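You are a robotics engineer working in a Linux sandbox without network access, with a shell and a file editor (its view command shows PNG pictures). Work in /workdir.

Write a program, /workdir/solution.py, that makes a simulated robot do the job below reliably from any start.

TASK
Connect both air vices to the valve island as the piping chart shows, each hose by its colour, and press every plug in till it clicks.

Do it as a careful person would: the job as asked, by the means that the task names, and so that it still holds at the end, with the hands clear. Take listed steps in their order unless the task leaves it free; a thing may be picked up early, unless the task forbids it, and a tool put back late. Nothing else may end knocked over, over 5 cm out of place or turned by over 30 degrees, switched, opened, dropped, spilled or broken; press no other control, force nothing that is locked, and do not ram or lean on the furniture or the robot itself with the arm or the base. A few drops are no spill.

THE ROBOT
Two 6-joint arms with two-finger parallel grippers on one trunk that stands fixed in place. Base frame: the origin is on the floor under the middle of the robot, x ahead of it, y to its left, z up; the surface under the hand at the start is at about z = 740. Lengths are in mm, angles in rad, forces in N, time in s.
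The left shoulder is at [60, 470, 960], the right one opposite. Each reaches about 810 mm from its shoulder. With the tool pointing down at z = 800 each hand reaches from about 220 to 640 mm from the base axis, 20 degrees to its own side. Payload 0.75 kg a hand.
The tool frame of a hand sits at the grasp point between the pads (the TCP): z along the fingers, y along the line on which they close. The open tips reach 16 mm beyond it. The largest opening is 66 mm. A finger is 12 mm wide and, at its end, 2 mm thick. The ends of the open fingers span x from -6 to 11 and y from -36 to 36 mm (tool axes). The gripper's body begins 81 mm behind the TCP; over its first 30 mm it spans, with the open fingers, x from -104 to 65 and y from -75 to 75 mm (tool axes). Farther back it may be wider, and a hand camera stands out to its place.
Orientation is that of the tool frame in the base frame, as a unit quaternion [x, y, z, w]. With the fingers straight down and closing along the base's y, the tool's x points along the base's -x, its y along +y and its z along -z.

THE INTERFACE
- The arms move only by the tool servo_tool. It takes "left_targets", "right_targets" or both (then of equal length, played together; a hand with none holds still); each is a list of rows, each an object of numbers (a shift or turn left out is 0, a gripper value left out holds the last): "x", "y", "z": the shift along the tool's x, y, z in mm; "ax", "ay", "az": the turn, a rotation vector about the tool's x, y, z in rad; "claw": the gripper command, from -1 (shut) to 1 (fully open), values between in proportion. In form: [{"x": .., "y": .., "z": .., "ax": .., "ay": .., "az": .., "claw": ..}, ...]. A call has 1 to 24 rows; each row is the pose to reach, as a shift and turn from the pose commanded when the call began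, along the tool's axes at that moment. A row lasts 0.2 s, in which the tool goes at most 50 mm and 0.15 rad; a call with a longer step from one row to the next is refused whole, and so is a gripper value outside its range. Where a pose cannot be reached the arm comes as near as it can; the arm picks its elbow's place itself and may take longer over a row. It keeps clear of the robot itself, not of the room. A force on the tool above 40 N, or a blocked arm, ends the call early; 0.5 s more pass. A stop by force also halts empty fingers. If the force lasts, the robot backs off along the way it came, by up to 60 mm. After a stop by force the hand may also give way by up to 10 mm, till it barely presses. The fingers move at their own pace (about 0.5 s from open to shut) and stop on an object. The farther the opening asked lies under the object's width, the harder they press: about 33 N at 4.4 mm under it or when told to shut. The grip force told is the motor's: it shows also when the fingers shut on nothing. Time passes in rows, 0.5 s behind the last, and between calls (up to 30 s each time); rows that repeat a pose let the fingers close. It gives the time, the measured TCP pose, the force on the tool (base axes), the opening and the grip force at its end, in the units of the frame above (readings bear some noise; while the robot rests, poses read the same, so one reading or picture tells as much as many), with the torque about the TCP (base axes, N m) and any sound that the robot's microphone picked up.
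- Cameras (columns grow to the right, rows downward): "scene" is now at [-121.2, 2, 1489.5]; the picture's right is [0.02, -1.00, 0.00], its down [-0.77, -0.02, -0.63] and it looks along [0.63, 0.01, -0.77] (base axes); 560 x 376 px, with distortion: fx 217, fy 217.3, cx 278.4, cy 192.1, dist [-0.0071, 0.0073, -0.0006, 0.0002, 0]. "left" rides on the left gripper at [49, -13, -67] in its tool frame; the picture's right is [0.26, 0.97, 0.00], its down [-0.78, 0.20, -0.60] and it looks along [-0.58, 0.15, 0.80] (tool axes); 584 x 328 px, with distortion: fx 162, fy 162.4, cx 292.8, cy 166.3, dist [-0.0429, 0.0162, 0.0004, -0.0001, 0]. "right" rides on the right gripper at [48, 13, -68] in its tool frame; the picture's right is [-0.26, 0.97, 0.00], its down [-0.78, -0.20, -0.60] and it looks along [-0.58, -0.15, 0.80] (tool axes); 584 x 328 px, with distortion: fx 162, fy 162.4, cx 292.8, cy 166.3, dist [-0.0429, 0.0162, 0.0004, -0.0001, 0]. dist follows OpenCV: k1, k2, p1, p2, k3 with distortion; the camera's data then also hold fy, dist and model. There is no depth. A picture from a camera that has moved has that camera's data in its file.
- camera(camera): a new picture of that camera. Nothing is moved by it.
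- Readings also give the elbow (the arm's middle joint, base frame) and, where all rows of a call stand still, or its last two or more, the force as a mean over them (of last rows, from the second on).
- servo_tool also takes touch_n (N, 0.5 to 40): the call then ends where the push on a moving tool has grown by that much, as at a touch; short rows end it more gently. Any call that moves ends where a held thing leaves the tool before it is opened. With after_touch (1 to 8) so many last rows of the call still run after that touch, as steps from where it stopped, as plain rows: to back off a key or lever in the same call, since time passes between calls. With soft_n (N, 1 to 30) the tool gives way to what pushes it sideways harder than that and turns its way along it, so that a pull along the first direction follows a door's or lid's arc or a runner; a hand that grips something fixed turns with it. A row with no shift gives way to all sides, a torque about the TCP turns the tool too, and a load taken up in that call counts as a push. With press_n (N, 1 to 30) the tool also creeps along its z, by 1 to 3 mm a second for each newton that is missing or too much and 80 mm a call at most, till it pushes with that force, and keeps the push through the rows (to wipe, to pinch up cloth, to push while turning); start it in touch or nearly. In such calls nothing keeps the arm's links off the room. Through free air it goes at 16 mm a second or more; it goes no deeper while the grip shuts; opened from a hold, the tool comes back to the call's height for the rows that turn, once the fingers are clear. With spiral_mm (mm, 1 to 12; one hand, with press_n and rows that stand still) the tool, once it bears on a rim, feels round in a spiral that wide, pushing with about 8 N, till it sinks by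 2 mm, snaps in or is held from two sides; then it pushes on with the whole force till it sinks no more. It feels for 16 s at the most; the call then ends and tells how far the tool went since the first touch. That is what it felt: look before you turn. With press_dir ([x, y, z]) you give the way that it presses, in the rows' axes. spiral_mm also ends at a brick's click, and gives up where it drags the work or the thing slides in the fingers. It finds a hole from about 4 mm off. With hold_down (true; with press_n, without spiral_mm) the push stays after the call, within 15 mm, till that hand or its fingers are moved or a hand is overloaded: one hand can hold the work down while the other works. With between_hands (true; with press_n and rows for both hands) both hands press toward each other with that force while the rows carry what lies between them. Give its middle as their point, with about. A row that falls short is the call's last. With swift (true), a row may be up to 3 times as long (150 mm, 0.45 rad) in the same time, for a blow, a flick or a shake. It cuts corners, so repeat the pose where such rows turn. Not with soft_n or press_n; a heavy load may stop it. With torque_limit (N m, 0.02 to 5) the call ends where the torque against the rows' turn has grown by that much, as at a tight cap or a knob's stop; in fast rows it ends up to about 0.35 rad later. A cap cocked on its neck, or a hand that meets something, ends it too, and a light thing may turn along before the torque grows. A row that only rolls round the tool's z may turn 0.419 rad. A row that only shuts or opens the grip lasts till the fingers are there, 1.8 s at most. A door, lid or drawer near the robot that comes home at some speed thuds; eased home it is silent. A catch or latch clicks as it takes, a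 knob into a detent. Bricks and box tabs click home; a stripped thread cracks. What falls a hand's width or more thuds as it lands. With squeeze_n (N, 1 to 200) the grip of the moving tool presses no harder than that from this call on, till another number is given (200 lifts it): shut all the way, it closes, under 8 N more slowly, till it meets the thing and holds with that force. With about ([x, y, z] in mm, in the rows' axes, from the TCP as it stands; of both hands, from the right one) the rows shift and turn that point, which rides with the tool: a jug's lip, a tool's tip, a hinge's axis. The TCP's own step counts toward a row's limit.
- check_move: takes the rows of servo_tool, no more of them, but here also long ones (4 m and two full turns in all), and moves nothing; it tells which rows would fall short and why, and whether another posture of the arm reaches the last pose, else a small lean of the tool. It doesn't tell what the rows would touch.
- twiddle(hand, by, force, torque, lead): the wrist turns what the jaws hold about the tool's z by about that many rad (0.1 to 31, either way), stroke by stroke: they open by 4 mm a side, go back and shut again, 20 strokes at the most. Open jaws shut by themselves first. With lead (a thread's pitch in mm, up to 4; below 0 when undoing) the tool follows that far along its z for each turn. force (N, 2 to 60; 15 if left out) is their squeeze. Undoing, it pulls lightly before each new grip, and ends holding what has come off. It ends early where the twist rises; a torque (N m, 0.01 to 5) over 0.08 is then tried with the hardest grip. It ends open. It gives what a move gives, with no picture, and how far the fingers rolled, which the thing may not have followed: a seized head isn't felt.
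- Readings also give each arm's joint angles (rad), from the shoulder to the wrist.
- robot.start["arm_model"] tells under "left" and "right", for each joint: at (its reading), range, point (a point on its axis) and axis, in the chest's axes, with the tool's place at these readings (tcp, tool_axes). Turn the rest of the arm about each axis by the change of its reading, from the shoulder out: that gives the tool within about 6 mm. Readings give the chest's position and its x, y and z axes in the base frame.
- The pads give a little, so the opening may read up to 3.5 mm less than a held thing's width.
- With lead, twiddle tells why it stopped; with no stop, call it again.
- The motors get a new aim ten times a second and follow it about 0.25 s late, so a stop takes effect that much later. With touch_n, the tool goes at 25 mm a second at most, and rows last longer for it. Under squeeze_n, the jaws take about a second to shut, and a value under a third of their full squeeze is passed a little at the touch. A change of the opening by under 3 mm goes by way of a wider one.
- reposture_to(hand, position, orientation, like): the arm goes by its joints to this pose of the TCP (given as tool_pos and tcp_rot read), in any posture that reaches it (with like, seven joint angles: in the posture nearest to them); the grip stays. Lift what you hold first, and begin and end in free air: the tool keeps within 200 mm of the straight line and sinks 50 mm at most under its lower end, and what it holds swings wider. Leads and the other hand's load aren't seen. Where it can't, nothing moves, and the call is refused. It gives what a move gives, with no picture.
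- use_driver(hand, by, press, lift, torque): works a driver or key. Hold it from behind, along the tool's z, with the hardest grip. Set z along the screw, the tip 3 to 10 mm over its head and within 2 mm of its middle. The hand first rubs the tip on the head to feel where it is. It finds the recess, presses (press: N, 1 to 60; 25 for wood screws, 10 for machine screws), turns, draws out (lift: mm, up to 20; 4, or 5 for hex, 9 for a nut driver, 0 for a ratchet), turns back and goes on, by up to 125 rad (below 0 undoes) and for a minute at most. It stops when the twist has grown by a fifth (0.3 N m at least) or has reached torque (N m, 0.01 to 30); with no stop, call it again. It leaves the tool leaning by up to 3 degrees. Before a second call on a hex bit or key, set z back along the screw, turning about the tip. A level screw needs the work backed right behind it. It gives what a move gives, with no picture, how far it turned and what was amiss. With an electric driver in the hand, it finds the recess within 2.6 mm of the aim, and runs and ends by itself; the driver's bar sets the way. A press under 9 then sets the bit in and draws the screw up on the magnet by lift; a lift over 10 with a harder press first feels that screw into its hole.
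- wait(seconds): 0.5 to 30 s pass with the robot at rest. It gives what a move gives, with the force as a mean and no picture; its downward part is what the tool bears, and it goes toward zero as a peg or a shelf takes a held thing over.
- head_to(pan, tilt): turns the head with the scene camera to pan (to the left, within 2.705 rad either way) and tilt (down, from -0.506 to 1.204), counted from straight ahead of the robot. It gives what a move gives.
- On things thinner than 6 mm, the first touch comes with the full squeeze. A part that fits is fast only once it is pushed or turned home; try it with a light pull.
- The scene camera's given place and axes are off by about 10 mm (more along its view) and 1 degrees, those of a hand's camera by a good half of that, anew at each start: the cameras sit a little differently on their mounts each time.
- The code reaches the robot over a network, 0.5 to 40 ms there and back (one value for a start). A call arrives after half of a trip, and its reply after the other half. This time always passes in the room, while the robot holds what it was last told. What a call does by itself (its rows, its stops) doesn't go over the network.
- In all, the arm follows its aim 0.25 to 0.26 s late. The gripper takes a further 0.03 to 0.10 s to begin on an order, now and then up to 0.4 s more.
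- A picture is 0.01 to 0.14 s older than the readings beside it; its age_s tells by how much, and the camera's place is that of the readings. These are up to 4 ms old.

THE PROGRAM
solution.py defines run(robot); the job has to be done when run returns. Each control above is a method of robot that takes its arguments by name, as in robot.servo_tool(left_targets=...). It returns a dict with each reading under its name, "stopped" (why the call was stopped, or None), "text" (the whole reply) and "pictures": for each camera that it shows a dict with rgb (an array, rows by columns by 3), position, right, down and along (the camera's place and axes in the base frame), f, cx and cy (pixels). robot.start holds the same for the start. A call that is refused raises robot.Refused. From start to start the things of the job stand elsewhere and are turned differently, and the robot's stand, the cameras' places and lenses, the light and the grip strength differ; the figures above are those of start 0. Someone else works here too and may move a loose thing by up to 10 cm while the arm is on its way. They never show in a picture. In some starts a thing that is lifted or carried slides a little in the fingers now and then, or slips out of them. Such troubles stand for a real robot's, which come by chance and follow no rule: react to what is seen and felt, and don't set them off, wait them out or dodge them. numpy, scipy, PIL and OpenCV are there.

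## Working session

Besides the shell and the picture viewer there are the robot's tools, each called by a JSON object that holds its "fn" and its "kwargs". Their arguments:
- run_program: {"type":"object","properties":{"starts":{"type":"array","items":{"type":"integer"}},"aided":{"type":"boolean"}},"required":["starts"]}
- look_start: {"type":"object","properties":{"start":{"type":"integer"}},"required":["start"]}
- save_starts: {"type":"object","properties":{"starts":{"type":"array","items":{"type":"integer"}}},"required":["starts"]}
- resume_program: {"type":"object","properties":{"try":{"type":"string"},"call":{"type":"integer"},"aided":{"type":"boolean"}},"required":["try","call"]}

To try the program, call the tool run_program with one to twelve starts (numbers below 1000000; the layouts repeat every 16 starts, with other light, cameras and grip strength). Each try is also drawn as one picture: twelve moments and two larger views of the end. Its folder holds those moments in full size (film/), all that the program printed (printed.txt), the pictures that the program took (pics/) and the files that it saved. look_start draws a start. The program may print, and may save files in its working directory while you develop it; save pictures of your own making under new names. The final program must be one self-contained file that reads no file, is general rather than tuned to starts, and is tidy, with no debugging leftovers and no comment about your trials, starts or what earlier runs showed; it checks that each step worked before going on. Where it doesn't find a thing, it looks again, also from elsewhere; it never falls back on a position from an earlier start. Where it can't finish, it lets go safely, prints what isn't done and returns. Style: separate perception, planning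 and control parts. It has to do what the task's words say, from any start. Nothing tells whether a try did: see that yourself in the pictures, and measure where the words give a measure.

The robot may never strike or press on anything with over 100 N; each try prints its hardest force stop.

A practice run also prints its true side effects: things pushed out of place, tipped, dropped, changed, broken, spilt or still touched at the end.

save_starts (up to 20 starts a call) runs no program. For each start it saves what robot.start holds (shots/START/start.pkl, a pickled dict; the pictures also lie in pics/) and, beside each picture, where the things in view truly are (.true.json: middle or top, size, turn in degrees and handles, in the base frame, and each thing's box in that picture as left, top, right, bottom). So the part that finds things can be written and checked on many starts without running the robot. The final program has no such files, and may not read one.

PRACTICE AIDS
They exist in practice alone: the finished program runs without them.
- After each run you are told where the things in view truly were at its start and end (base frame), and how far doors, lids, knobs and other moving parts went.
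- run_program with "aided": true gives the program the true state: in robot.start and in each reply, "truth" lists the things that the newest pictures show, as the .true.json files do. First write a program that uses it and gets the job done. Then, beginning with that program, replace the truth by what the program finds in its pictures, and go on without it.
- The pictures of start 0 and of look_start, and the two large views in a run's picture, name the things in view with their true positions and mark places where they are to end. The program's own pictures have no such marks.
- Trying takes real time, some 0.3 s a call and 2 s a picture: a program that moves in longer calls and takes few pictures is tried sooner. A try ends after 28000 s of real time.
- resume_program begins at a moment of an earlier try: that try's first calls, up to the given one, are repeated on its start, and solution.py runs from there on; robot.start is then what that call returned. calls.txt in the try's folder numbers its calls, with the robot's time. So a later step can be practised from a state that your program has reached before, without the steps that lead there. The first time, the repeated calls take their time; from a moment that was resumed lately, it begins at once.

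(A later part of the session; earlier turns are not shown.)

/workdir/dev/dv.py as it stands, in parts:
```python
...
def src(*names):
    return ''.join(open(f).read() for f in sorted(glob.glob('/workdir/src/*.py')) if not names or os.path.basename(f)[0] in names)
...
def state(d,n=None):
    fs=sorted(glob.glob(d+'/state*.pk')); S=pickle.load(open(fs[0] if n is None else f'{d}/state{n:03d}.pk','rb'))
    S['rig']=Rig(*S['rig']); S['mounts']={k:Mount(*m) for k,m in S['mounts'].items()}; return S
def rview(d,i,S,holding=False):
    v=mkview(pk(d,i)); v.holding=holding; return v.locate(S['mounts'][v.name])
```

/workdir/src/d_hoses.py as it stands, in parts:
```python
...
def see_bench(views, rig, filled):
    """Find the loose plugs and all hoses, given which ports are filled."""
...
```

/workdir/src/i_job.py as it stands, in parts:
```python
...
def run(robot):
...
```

```bash
cd /workdir && cat > dev/x5.py <<'E'
exec(open('/workdir/dev/dv.py').read()); exec(src('a','b','c','d','e','f','g'))
d='/workdir/runs/013_start2'
_f=fit_plug
def fit_plug(*a,**k):
    r=_f(*a,**k); print('     fit',r[0].colour,r[0].middle.round(),r[0].axis,round(r[1],2)); return r
import cProfile,pstats
n=63; S=state(d,n); vs=[rview(d,j,S) for j in range(n-9,n)]
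cProfile.run("b=see_bench(vs,S['rig'],S['filled'])",'/tmp/prof'); pstats.Stats('/tmp/prof').sort_stats('cumtime').print_stats(12)
E
python3 dev/x5.py 2>&1 | cut -c1-130
```

```text
     fit blue [342. 283. 748.] [-0.07  0.99 -0.07] 0.85
     fit blue [ 270. -131.  748.] [-0.39 -0.92  0.03] 0.83
     fit blue [254. 179. 748.] [0.04 1.   0.07] 0.85
     fit blue [ 230. -247.  747.] [-0.06 -1.   -0.01] 0.86
     fit blue [400. 656. 805.] [ 0.86 -0.39  0.32] 0.64
     fit blue [395. 658. 804.] [-0.16  0.64 -0.75] 0.65
     fit blue [321. 657. 807.] [ 0.88  0.33 -0.35] 0.68
     fit blue [310. 668. 798.] [-0.89 -0.25  0.37] 0.61
     fit yellow [314. 214. 749.] [-0.11  0.99 -0.02] 0.85
     fit yellow [ 321. -210.  747.] [-0.13 -0.99 -0.01] 0.84
     fit yellow [527.  49. 798.] [-0.18 -0.83 -0.53] 0.74
     fit yellow [540.  84. 816.] [0.26 0.85 0.46] 0.6
     fit yellow [538.  81. 815.] [-0.13 -0.74 -0.65] 0.69
Wed Dec 23 17:11:13 2026    /tmp/prof

         2496767 function calls (2496689 primitive calls) in 11.706 seconds

   Ordered by: cumulative time
   List reduced from 276 to 12 due to restriction <12>

   ncalls  tottime  percall  cumtime  percall filename:lineno(function)
        1    0.000    0.000   11.706   11.706 {built-in method builtins.exec}
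        1    0.000    0.000   11.706   11.706 <string>:1(<module>)
        1    0.001    0.001   11.706   11.706 <string>:888(see_bench)
     5328    0.628    0.000    7.556    0.001 <string>:237(sample)
      590    0.258    0.000    7.356    0.012 <string>:602(mean_over_views)
        2    0.002    0.001    7.097    3.549 <string>:837(find_hoses)
       14    0.275    0.020    7.095    0.507 <string>:808(trace_hose)
        2    0.012    0.006    4.607    2.304 <string>:773(find_plugs)
     5614    3.598    0.001    3.784    0.001 <string>:190(project)
       13    0.000    0.000    2.196    0.169 /workdir/dev/x5.py:4(fit_plug)
       13    0.070    0.005    2.192    0.169 <string>:664(fit_plug)
```

```bash
cd /workdir && wc -l src/* && cat mk.sh && cat src/a_geometry.py src/b_camera.py src/c_ports.py
```

```text
  139 src/a_geometry.py
  294 src/b_camera.py
  119 src/c_ports.py
  348 src/d_hoses.py
   88 src/e_clearance.py
   85 src/f_motion.py
  334 src/g_steps.py
  143 src/h_control.py
  254 src/i_job.py
 1804 total
#!/bin/bash
cd /workdir; if [ "$1" = final ]; then cat src/*.py | grep -v '^ *self\.note(' > solution.py; else cat src/*.py dev/rec.py dev/log.py $@ > solution.py; fi; python3 -c "import ast;ast.parse(open('/workdir/solution.py').read())"; wc -l solution.py
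"""Pipe two air vices to a valve island with four push-in hoses.

The file has five parts: geometry, perception, planning, control and the job itself.
Lengths are in mm, angles in rad, forces in N, and places in the robot's base frame.
"""
import itertools
from dataclasses import dataclass, field, replace

import cv2
import numpy as np
from scipy.spatial.transform import Rotation

# ======================================================================================
# Geometry: the robot's build and the make of the parts
# ======================================================================================

SIDE = {'left': 1.0, 'right': -1.0}
UP = np.array([0.0, 0.0, 1.0])
TABLE_Z = 740.0
DECK_EDGE, DECK_Z = 182.0, 835.0

SHOULDER = np.array([60.0, 470.0, 960.0])
UPPER_ARM = np.array([59.55, 0.0, 300.0])
FOREARM = 300.0
HAND = 199.7
JOINT_MIN = np.array([-3.05, -1.81, 0.035, -3.05, -1.83, -3.05])
JOINT_MAX = np.array([3.05, 1.22, 3.106, 3.05, 2.199, 3.05])

# Corners of a finger and of its pad in tool axes, y counted from the pad; then a fingertip's back and front corner.
FINGER = np.array([[x, y, z] for z, back, front, outer in ((17, -6.5, 7.5, 3), (-45, -9, 17, 36), (-81, -20, 20, 36))
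                   for x in (back, front) for y in (-0.5, outer)])
PAD = np.array([[x, y, z] for z, inner in ((17, 0.3), (-30, 2.5)) for x in (-9, 9) for y in (inner, 30)])
TIP_CORNERS = np.array([(-3.5, 0, 17), (7.5, 0, 17)])

# The ports from left to right: name, place along the row, height of the mouth.
PORTS = {'OPEN 1': (285.0, 823.0), 'CLAMP 1': (205.0, 823.0), 'A1': (78.0, 801.0), 'B1': (26.0, 801.0),
         'A2': (-26.0, 801.0), 'B2': (-78.0, 801.0), 'CLAMP 2': (-205.0, 823.0), 'OPEN 2': (-285.0, 823.0)}

# The piping chart: the two ports and the colour of each hose.
PIPING = (('OPEN 1', 'B1', 'yellow'), ('CLAMP 1', 'A1', 'blue'), ('CLAMP 2', 'A2', 'blue'), ('OPEN 2', 'B2', 'yellow'))
PARTNER = {port: other for *pair, _ in PIPING for port, other in (pair, pair[::-1])}

# A plug, measured from its middle toward the stem's tip, and the hose between two plugs.
PLUG_HALF = 23.0
PLUG_BODY = (-13.8, 11.5)
PLUG_FLAT, PLUG_CORNER, PLUG_RADIUS = 8.0, 9.24, 9.0
STEM_DEPTH = 11.0
HOSE_RADIUS = 3.0
HOSE_LENGTH = 380.0
COLOURS = ('blue', 'yellow')
# What the opening reads with a plug held across its flats and across its corners.
HELD_WIDTHS = (14.8, 17.1)

rad = np.radians


def unit(v):
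    v = np.asarray(v, float)
    return v / np.maximum(np.linalg.norm(v, axis=-1, keepdims=True), 1e-12)


def norm(v):
    return np.linalg.norm(v, axis=-1)


def rot_y(a):
    c, s = np.cos(a), np.sin(a)
    return np.array([[c, 0, s], [0, 1, 0], [-s, 0, c]])


def rot_z(a):
    c, s = np.cos(a), np.sin(a)
    return np.array([[c, -s, 0], [s, c, 0], [0, 0, 1]])


def rot(vector):
    return cv2.Rodrigues(np.asarray(vector, float))[0]


def rotvec(matrix):
    return Rotation.from_matrix(matrix).as_rotvec()


def frame(z, x):
    """The axes whose z is `z` and whose x lies nearest to `x`."""
    z = unit(z)
    x = unit(x - z * np.dot(x, z))
    return np.column_stack([x, np.cross(z, x), z])


def arm_chain(hand, q):
    """TCP, tool axes, and a point on and the direction of each joint's axis."""
    s = SIDE[hand]
    shoulder = SHOULDER * [1, s, 1]
    r1 = rot_z(-s * q[0])
    r2 = r1 @ rot_y(q[1])
    r3 = r2 @ rot_y(q[2])
    r4 = r3 @ rot_z(-s * q[3])
    r5 = r4 @ rot_y(q[4])
    axes = r5 @ rot_z(-s * q[5])
    elbow = shoulder + r2 @ UPPER_ARM
    wrist = elbow + FOREARM * r3[:, 2]
    points = np.array([shoulder, shoulder, elbow, wrist, wrist, wrist])
    directions = np.array([-s * UP, r1[:, 1], r1[:, 1], -s * r3[:, 2], r4[:, 1], -s * r5[:, 2]])
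    return wrist + HAND * axes[:, 2], axes, points, directions


def forward(hand, q):
    return arm_chain(hand, q)[:2]


def jacobian(hand, q):
    tcp, _, points, directions = arm_chain(hand, q)
    return np.vstack([np.cross(directions, tcp - points).T, directions.T])


def inverse(hand, tcp, axes):
    """Joint angles for a tool pose with the wrist bent its usual way, or None."""
    s = SIDE[hand]
    w = tcp - HAND * axes[:, 2] - SHOULDER * [1, s, 1]
    upper, span = norm(UPPER_ARM), norm(w)
    if not 120 < span < upper + FOREARM - 1:
        return None
    crank = np.arctan2(UPPER_ARM[0], UPPER_ARM[2])
    q1 = -s * np.arctan2(w[1], w[0])
    q2 = (np.arctan2(np.hypot(w[0], w[1]), w[2]) - crank
          - np.arccos((upper ** 2 + span ** 2 - FOREARM ** 2) / (2 * upper * span)))
    q3 = np.pi + crank - np.arccos((upper ** 2 + FOREARM ** 2 - span ** 2) / (2 * upper * FOREARM))
    m = (rot_z(-s * q1) @ rot_y(q2 + q3)).T @ axes
    q = np.array([q1, q2, q3, -s * np.arctan2(m[1, 2], m[0, 2]), np.arccos(np.clip(m[2, 2], -1, 1)),
                  -s * np.arctan2(m[2, 1], -m[2, 0])])
    return q if np.all(q > JOINT_MIN) and np.all(q < JOINT_MAX) else None


def viewing_pose(hand, eye, target, ahead):
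    """The tool pose whose camera stands at `eye` and sees `target` clear of the fingers."""
    clear_sight = np.array([-0.2, 0.14 * SIDE[hand], 0.97])
    axes = frame(np.subtract(target, eye), -np.asarray(ahead, float)) @ frame(clear_sight, np.array([1.0, 0, 0])).T
    return eye - axes @ [48, -13 * SIDE[hand], -68], axes


# ======================================================================================
# Perception: cameras and their calibration
# ======================================================================================

@dataclass
class Mount:
    """How a camera truly sits: errors of the joint readings and its pose on the tool."""
    place: np.ndarray
    axes: np.ndarray
    offsets: np.ndarray = field(default_factory=lambda: np.zeros(6))


class View:
    """A picture together with the best known pose of its camera."""

    def __init__(self, name, picture, q=None, opening=None, holding=False):
        self.name, self.q, self.opening, self.holding = name, q, opening, holding
        self.rgb = np.ascontiguousarray(picture['rgb'])
        self.size = np.array(self.rgb.shape[1::-1])
        self.focal = np.array([picture['f'], picture.get('fy', picture['f'])])
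        self.centre = np.array([picture['cx'], picture['cy']])
        self.dist = np.array(picture.get('dist', np.zeros(5)), float)
        self.told_place = np.array(picture['position'], float)
        self.told_axes = frame(picture['along'], np.array(picture['right'], float))
        self.place, self.axes = self.told_place, self.told_axes
        self.tool = None
        self._clear = None
        self._tints = {}

    def told_mount(self):
        if self.q is None:
            return Mount(np.zeros(3), np.eye(3))
        tcp, axes = forward(self.name, self.q)
        return Mount(axes.T @ (self.told_place - tcp), axes.T @ self.told_axes)

    def locate(self, mount):
        """Set the camera's pose from the readings and the calibrated mount."""
        if self.q is None:
            self.tool = self.told_place, self.told_axes
        else:
            self.tool = forward(self.name, self.q + mount.offsets)
        self.place = self.tool[0] + self.tool[1] @ mount.place
        self.axes = self.tool[1] @ mount.axes
        return self

    def depth(self, points):
        return (points - self.place) @ self.axes[:, 2]

    def project(self, points):
        local = (points - self.place) @ self.axes
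        xy = local[..., :2] / np.maximum(local[..., 2:], 1e-3)
        x, y = xy[..., 0], xy[..., 1]
        r2 = np.minimum(x * x + y * y, 9.0)
        k1, k2, p1, p2 = self.dist[:4]
        radial = 1 + k1 * r2 + k2 * r2 * r2
        bent = np.stack([x * radial + 2 * p1 * x * y + p2 * (r2 + 2 * x * x),
                         y * radial + p1 * (r2 + 2 * y * y) + 2 * p2 * x * y], -1)
        return np.clip(bent * self.focal + self.centre, -1e4, 1e4)

    def clear(self):
        """Per pixel, 1 where the hand's own fingers hide nothing; only the near pad can hide a held plug."""
        if self._clear is None:
            self._clear = np.ones(self.rgb.shape[:2], np.float32)
            for side in () if self.q is None else (-SIDE[self.name],) if self.holding else (1, -1):
                corners = (PAD if self.holding else FINGER) + [0, self.opening / 2, 0]
                corners = corners * [1, side, 1] @ self.tool[1].T + self.tool[0]
                blend = np.linspace(0, 1, 12)[:, None, None, None]
                points = (corners[:, None] * blend + corners * (1 - blend)).reshape(-1, 3)
                local = (points - self.place) @ self.axes
                outline = self.project(points[local[:, 2] > 0.34 * norm(local[:, :2])])
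                cv2.fillPoly(self._clear, [cv2.convexHull(np.round(outline).astype(np.int32))], 0)
        return self._clear

    def tint(self, colour):
        """Per pixel, how fully it has a hose's colour: 0 on grey, 1 on the hose."""
        if colour not in self._tints:
            rgb = self.rgb.astype(np.float32) + 2
            cast = np.median((rgb / rgb[..., 1:2])[::4, ::4], axis=(0, 1))
            r, g, b = np.moveaxis(cv2.GaussianBlur(rgb, (0, 0), 0.6) / cast, 2, 0)
            if colour == 'blue':
                teal = cv2.GaussianBlur(g - r - 0.49 * (b - r), (0, 0), 1.0) / np.maximum(b - r, 25)
                tint = (b - r) / (b + r + 25) / 0.5 * np.clip(1 - teal / 0.05, 0, 1)
            else:
                tint = np.minimum((r - b) / 0.66, (g - b) / 0.46) / (r + b + 25)
            self._tints[colour] = np.clip(tint, 0, 1).astype(np.float32)
        return self._tints[colour]

    def ridge(self, colour):
        """Per pixel, how much it looks like a thin line of a hose's colour."""
        if (colour, 'ridge') not in self._tints:
            disc = cv2.getStructuringElement(cv2.MORPH_ELLIPSE, (11, 11) if self.name in SIDE else (7, 7))
            ridge = cv2.morphologyEx(self.tint(colour), cv2.MORPH_TOPHAT, disc)
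            self._tints[colour, 'ridge'] = np.minimum(cv2.GaussianBlur(ridge, (0, 0), 0.8) / 0.7, 1)
        return self._tints[colour, 'ridge']

    def sample(self, image, points):
        """An image's values at the pixels of these points, and whether they are in clear sight."""
        flat = points.reshape(-1, 3)
        pixels = self.project(flat).astype(np.float32)
        rows = np.pad(pixels, ((0, -len(pixels) % 512), (0, 0))).reshape(-1, 512, 2)
        values = cv2.remap(image, rows, None, cv2.INTER_LINEAR).reshape(-1, *image.shape[2:])[:len(pixels)]
        seen = cv2.remap(self.clear(), rows, None, cv2.INTER_LINEAR).ravel()[:len(pixels)] > 0.99
        seen &= self.depth(flat) > 0.35 * norm(flat - self.place)
        if self.place[0] < DECK_EDGE:
            seen &= (flat[:, 0] - DECK_EDGE) * (self.place[2] - DECK_Z) > (DECK_Z - flat[:, 2]) * (DECK_EDGE - self.place[0])
        return values.reshape(points.shape[:-1] + image.shape[2:]), seen.reshape(points.shape[:-1])

    def normalised(self, pixels):
        matrix = np.array([[self.focal[0], 0, self.centre[0]], [0, self.focal[1], self.centre[1]], [0, 0, 1]])
        pixels = np.asarray(pixels, float).reshape(-1, 1, 2)
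        return cv2.undistortPointsIter(pixels, matrix, self.dist, None, None, (3, 30, 1e-8)).reshape(-1, 2)

    def rays(self, pixels):
        xy = self.normalised(pixels)
        return unit(np.column_stack([xy, np.ones(len(xy))]) @ self.axes.T)

    def at_height(self, pixels, z):
        rays = self.rays(pixels)
        return self.place + rays * (z - self.place[2]) / np.minimum(rays[:, 2:], -1e-3)


def intersect(origins, directions):
    """The point nearest to several lines."""
    across = np.eye(3) - directions[:, :, None] * directions[:, None, :]
    return np.linalg.solve(across.sum(0) + 1e-9 * np.eye(3), np.einsum('nij,nj->i', across, origins))


def may_meet(first, a, second, b):
    """Whether pairs of sight lines come near each other over the bench, given the cameras' errors."""
    u = unit(np.column_stack([a, np.ones(len(a))]) @ first.axes.T)
    v = unit(np.column_stack([b, np.ones(len(b))]) @ second.axes.T)
    points = first.place + np.geomspace(80, 900, 30)[:, None, None] * u
    offset = points - second.place
    near = norm(np.cross(offset, v)) < 20 + 0.12 * norm(offset)
    return np.any(near & (np.sum(offset * v, -1) > 0) & (points[..., 2] > TABLE_Z - 50), 0)


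def feature_tracks(views):
    """Features seen in three views or more, each a list of (view, normalised x, normalised y)."""
    sift = cv2.SIFT_create(contrastThreshold=0.02)
    found = []
    for view in views:
        grey = cv2.cvtColor(view.rgb, cv2.COLOR_RGB2GRAY).astype(np.float32)
        grey = np.clip(grey * 235 / max(np.percentile(grey, 99), 60), 0, 255).astype(np.uint8)
        keys, codes = sift.detectAndCompute(grey, None)
        if len(keys) < 12:
            found.append(None)
            continue
        pixels = np.array([key.pt for key in keys]) - 0.25
        found.append((view.normalised(pixels), np.sqrt(codes / np.maximum(codes.sum(1, keepdims=True), 1e-6))))
    parent = {}

    def root(node):
        while parent.setdefault(node, node) != node:
            node = parent[node]
        return node

    for i, j in itertools.combinations([k for k, f in enumerate(found) if f is not None], 2):
        gap = np.sqrt(np.maximum(2 - 2 * found[i][1] @ found[j][1].T, 0))
        best = gap.argmin(1)
        nearest = np.partition(gap, 1, axis=1)
        first = np.flatnonzero((nearest[:, 0] < 0.8 * nearest[:, 1]) & (gap.argmin(0)[best] == np.arange(len(gap))))
        a, b = found[i][0][first], found[j][0][best[first]]
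        keep = (norm(a - b) > 0.03) & may_meet(views[i], a, views[j], b)
        a, b = a[keep], b[keep]
        if len(a) < 7:
            continue
        _, fits = cv2.findEssentialMat(a, b, np.eye(3), cv2.RANSAC, 0.99, 0.007, 40)
        if fits is None or fits.sum() < max(7, 0.4 * len(a)):
            continue
        for u, v in zip(a[fits.ravel() > 0], b[fits.ravel() > 0]):
            parent[root((i, *u))] = root((j, *v))
    groups = {}
    for node in list(parent):
        groups.setdefault(root(node), []).append(node)
    tracks = []
    for group in groups.values():
        count = np.bincount([node[0] for node in group])
        group = [node for node in group if count[node[0]] == 1]
        if len(group) >= 3:
            tracks.append(group)
    return tracks


class Calibration:
    """Bundle adjustment of each camera's mount and joint offsets, and of the points seen.

    Every view also has a little slack of its own, for what the arm's model leaves out.
    """
    MOUNT_SPREAD = np.r_[[rad(2.5)] * 6, [5.0] * 3, [rad(0.6)] * 3]
    HEAD_SPREAD = np.r_[[1e-6] * 6, [20.0] * 3, [rad(2.0)] * 3]
    SLACK_SPREAD = np.r_[[0.7] * 3, [rad(0.12)] * 3]

    def __init__(self, views):
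        self.views = views
        self.names = sorted({view.name for view in views})
        self.told = {name: next(v for v in views if v.name == name).told_mount() for name in self.names}
        self.spread = np.concatenate([self.MOUNT_SPREAD if name in SIDE else self.HEAD_SPREAD for name in self.names]
                                     + [self.SLACK_SPREAD] * len(views))
        self.state = np.zeros(len(self.spread))
        self.points, self.heights, self.sightings = np.zeros((0, 3)), np.zeros(0), np.zeros((0, 4))
        self.misses = np.zeros(0)
        self._place_views()

    def mount(self, name):
        x = self.state[12 * self.names.index(name):][:12]
        return Mount(self.told[name].place + x[6:9], rot(x[9:12]) @ self.told[name].axes, x[:6].copy())

    def add_landmark(self, track, point, height_known=True):
        """Take in the sightings of a point whose place is roughly known."""
        rows = np.reshape([(k, len(self.points), x, y) for k, x, y in track], (-1, 4))
        self.sightings = np.vstack([self.sightings, rows])
        self.points = np.vstack([self.points, point])
        self.heights = np.append(self.heights, point[2] if height_known else np.nan)

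    def add(self, track):
        """Take in the sightings of a feature, if they meet over the bench."""
        seen = [self.views[int(k)] for k, _, _ in track]
        rays = unit([view.axes @ [x, y, 1] for view, (_, x, y) in zip(seen, track)])
        origins = np.array([view.place for view in seen])
        point = intersect(origins, rays)
        stray = np.median(norm(unit(point - origins) - rays))
        if stray < 0.16 and 700 < point[2] < 1100 and 150 < point[0] < 1100 and abs(point[1]) < 900:
            self.add_landmark(track, point, height_known=False)

    def _place_views(self):
        """Pose all views; return how each one's shift and turn depend on the state."""
        mounts = {name: self.mount(name) for name in self.names}
        effect = np.zeros((len(self.views), 6, len(self.state)))
        for k, view in enumerate(self.views):
            view.locate(mounts[view.name])
            shared, own = 12 * self.names.index(view.name), 12 * len(self.names) + 6 * k
            if view.q is not None:
                _, _, points, directions = arm_chain(view.name, view.q + mounts[view.name].offsets)
                effect[k, :3, shared:shared + 6] = np.cross(directions, view.place - points).T
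                effect[k, 3:, shared:shared + 6] = directions.T
            effect[k, :3, shared + 6:shared + 9] = effect[k, 3:, shared + 9:shared + 12] = view.tool[1]
            effect[k, :, own:own + 6] = np.eye(6)
            view.place = view.place + self.state[own:own + 3]
            view.axes = rot(self.state[own + 3:own + 6]) @ view.axes
        return effect.reshape(-1, len(self.state))

    def _step(self, tolerance):
        effect = self._place_views()
        k, n = self.sightings[:, 0].astype(int), self.sightings[:, 1].astype(int)
        axes = np.array([view.axes for view in self.views])[k]
        arm = self.points[n] - np.array([view.place for view in self.views])[k]
        focal = np.array([view.focal[0] for view in self.views])[k]
        local = np.einsum('nij,ni->nj', axes, arm)
        depth = np.maximum(local[:, 2], 20)
        miss = (local[:, :2] / depth[:, None] - self.sightings[:, 2:]) * focal[:, None]
        self.misses = norm(miss)
        weight = 2 * (local[:, 2] > 30) / (1 + (self.misses / tolerance) ** 2)
        slope = np.zeros((len(k), 2, 3))
        slope[:, 0, 0] = slope[:, 1, 1] = 1
        slope[:, :, 2] = -local[:, :2] / depth[:, None]
        by_point = (slope * (weight * focal / depth)[:, None, None]) @ axes.transpose(0, 2, 1)
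        by_view = np.concatenate([-by_point, np.cross(arm[:, None], -by_point)], 2)
        miss = miss * weight[:, None]

        count, known = len(self.views), np.isfinite(self.heights)
        point_normal = np.tile(np.eye(3) / 300 ** 2, (len(self.points), 1, 1))
        point_pull = np.zeros((len(self.points), 3))
        point_normal[known, 2, 2] += 4
        point_pull[known, 2] = 4 * (self.points[known, 2] - self.heights[known])
        view_normal, view_pull = np.zeros((count, 6, count, 6)), np.zeros((count, 6))
        link = np.zeros((len(self.points), count, 6, 3))
        np.add.at(point_normal, n, by_point.transpose(0, 2, 1) @ by_point)
        np.add.at(point_pull, n, np.einsum('nij,ni->nj', by_point, miss))
        np.add.at(view_normal, (k, slice(None), k), by_view.transpose(0, 2, 1) @ by_view)
        np.add.at(view_pull, k, np.einsum('nij,ni->nj', by_view, miss))
        link[n, k] = by_view.transpose(0, 2, 1) @ by_point
        link = link.reshape(len(self.points), 6 * count, 3)
        point_inverse = np.linalg.inv(point_normal)
        through = link @ point_inverse
        normal = view_normal.reshape(6 * count, -1) - np.tensordot(through, link, axes=([0, 2], [0, 2]))
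        pull = view_pull.ravel() - np.einsum('nij,nj->i', through, point_pull)
        change = -np.linalg.solve(effect.T @ normal @ effect + np.diag(self.spread ** -2),
                                  effect.T @ pull + self.state / self.spread ** 2)
        self.state += change
        self.points -= np.einsum('nij,nj->ni', point_inverse, point_pull + (effect @ change) @ link)

    def solve(self, tolerances):
        for tolerance in tolerances:
            for _ in range(5):
                self._step(tolerance)
        self._place_views()

    def support(self, name):
        """How many sightings of this camera agree with the solution."""
        own = np.array([view.name == name for view in self.views])[self.sightings[:, 0].astype(int)]
        return int(np.sum(own & (self.misses < 1.0)))


# ======================================================================================
# Perception: the row of ports
# ======================================================================================

@dataclass
class Rig:
    """The vices and the valve island: the middle of their row, its axes, and each port's mouth."""
    middle: np.ndarray
    axes: np.ndarray
    ports: dict


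def mouth_pattern(step):
    """A port's mouth from above, a bright ring round a dark bore, and the disc that it covers."""
    half = int(10 / step)
    radius = np.hypot(*np.mgrid[-half:half + 1, -half:half + 1]) * step
    return np.clip((radius - 4) / 1.5 + 0.5, 0, 1).astype(np.float32), (radius < 10).astype(np.float32)


def mouth_scores(image, step):
    """How well a port's mouth fits at each pixel of a plan view, discounting faint patterns."""
    pattern, disc = mouth_pattern(step)
    pattern = (pattern - np.average(pattern, weights=disc)) * disc
    image = np.log(image.astype(np.float32) + 12)
    mean, square = (cv2.filter2D(values, -1, disc / disc.sum()) for values in (image, image * image))
    match = cv2.filter2D(image, -1, pattern / np.sqrt(np.sum(pattern ** 2) * disc.sum()))
    return match / np.sqrt(np.maximum(square - mean * mean, 0) + 0.07 ** 2)


def plan_view(views, xs, ys, z):
    """The grey picture of a level plane, blended from the views that see it best."""
    points = np.stack(np.broadcast_arrays(xs[:, None], ys[None], z), -1).astype(np.float32)
    total, weights = 0.0, 1e-12
    for view in views:
        values, seen = view.sample(view.rgb.mean(2, dtype=np.float32), points)
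        distance = norm(points - view.place)
        weight = seen * np.maximum((view.place[2] - z) / distance, 0) ** 4 * (200 / distance) ** 3
        total, weights = total + weight * values, weights + weight
    return total / weights


def find_row(views):
    """Middle and axes of the row that fits all eight ports best, and the mean score of the fit."""
    step = 1.25
    xs, ys = np.arange(400, 700, step), np.arange(-560, 640, step)
    scores = {z: cv2.dilate(mouth_scores(plan_view(views, xs, ys, z), step), np.ones((3, 3)))
              for z in {z for _, z in PORTS.values()}}
    best = (-1.0, None, None)
    for turn in rad(np.arange(-15, 15.1, 0.25)):
        total = sum(np.roll(scores[z], (round(along * np.sin(turn) / step), round(-along * np.cos(turn) / step)), (0, 1))
                    for along, z in PORTS.values())
        total = cv2.blur(total, (3, 3))
        i, j = np.unravel_index(total.argmax(), total.shape)
        if total[i, j] / len(PORTS) > best[0]:
            best = (total[i, j] / len(PORTS), np.array([xs[i], ys[j], TABLE_Z]), rot_z(turn))
    return best


def spot_mouth(view, guess, reach):
    """The place of a port's mouth within `reach` of the guess, on its level, as this view sees it."""
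    step = 0.5
    span = np.arange(-reach - 10, reach + 10.1, step)
    offsets = np.stack(np.broadcast_arrays(span[:, None], span[None], 0.0), -1)
    values, seen = view.sample(view.rgb.mean(2, dtype=np.float32), guess + offsets)
    usable = cv2.erode(seen.astype(np.uint8), mouth_pattern(step)[1].astype(np.uint8)) > 0
    scores = np.where(usable & (norm(offsets) <= reach), mouth_scores(values, step), -1)
    i, j = np.unravel_index(scores.argmax(), scores.shape)
    around = scores[i - 1:i + 2, j - 1:j + 2]
    if around.size < 9 or around.min() < 0:
        return None, 0.0
    nudge = [(a - c) / min(2 * (a - 2 * b + c), -1e-9) for a, b, c in (around[:, 1], around[1])]
    return guess + offsets[i, j] + step * np.r_[nudge, 0], float(scores[i, j])


def row_offset(views, mouths):
    """How far these open ports lie from where they were, as close views show them; none where they tell nothing."""
    normal, pull = np.diag(np.array([2.0, 2.0, 1.0]) ** -2), np.zeros(3)
    for view, mouth in itertools.product(views, mouths):
        sight = mouth - view.place
        spot, fit = spot_mouth(view, mouth, 8) if norm(sight) < 170 and unit(sight)[2] < -0.27 else (None, 0.0)
        if fit > 0.65:
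            across = (np.eye(3) - np.outer(unit(sight), unit(sight))) / (0.004 * norm(sight)) ** 2
            normal, pull = normal + across, pull + across @ (spot - mouth)
    return np.linalg.solve(normal, pull)


def find_rig(calibration):
    """Find the ports, and sharpen the calibration with them. None if the row isn't seen."""
    views = [view for view in calibration.views if view.name in SIDE]
    score, middle, axes = find_row(views)
    if score < 0.4:
        return None
    first = len(calibration.points)
    for along, z in PORTS.values():
        guess = middle + along * axes[:, 1] + (z - TABLE_Z) * UP
        track = []
        for k, view in enumerate(calibration.views):
            offset = view.place - guess
            if view.name in SIDE and norm(offset) < 330 and offset[2] > 0.45 * norm(offset):
                spot, fit = spot_mouth(view, guess, 7)
                if fit > 0.55:
                    track.append((k, *view.normalised(view.project(spot))[0]))
        calibration.add_landmark(track, guess)
    calibration.solve((4, 2, 1.2))
    seen = np.bincount(calibration.sightings[calibration.misses < 1.2, 1].astype(int), minlength=first + len(PORTS))
    return fit_row(calibration.points[first:], seen[first:] >= 2)


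def fit_row(points, sure):
    """The rig whose ports lie nearest to those of the measured points that are sure."""
    along, z = np.array(list(PORTS.values())).T
    if sure.sum() < 5:
        return None
    direction, middle = np.polyfit(along[sure], points[sure, :2], 1)
    axes = rot_z(np.arctan2(-direction[0], direction[1]))
    places = np.column_stack([middle + along[:, None] * direction, z])
    return Rig(np.r_[middle, TABLE_Z], axes, dict(zip(PORTS, places)))
```

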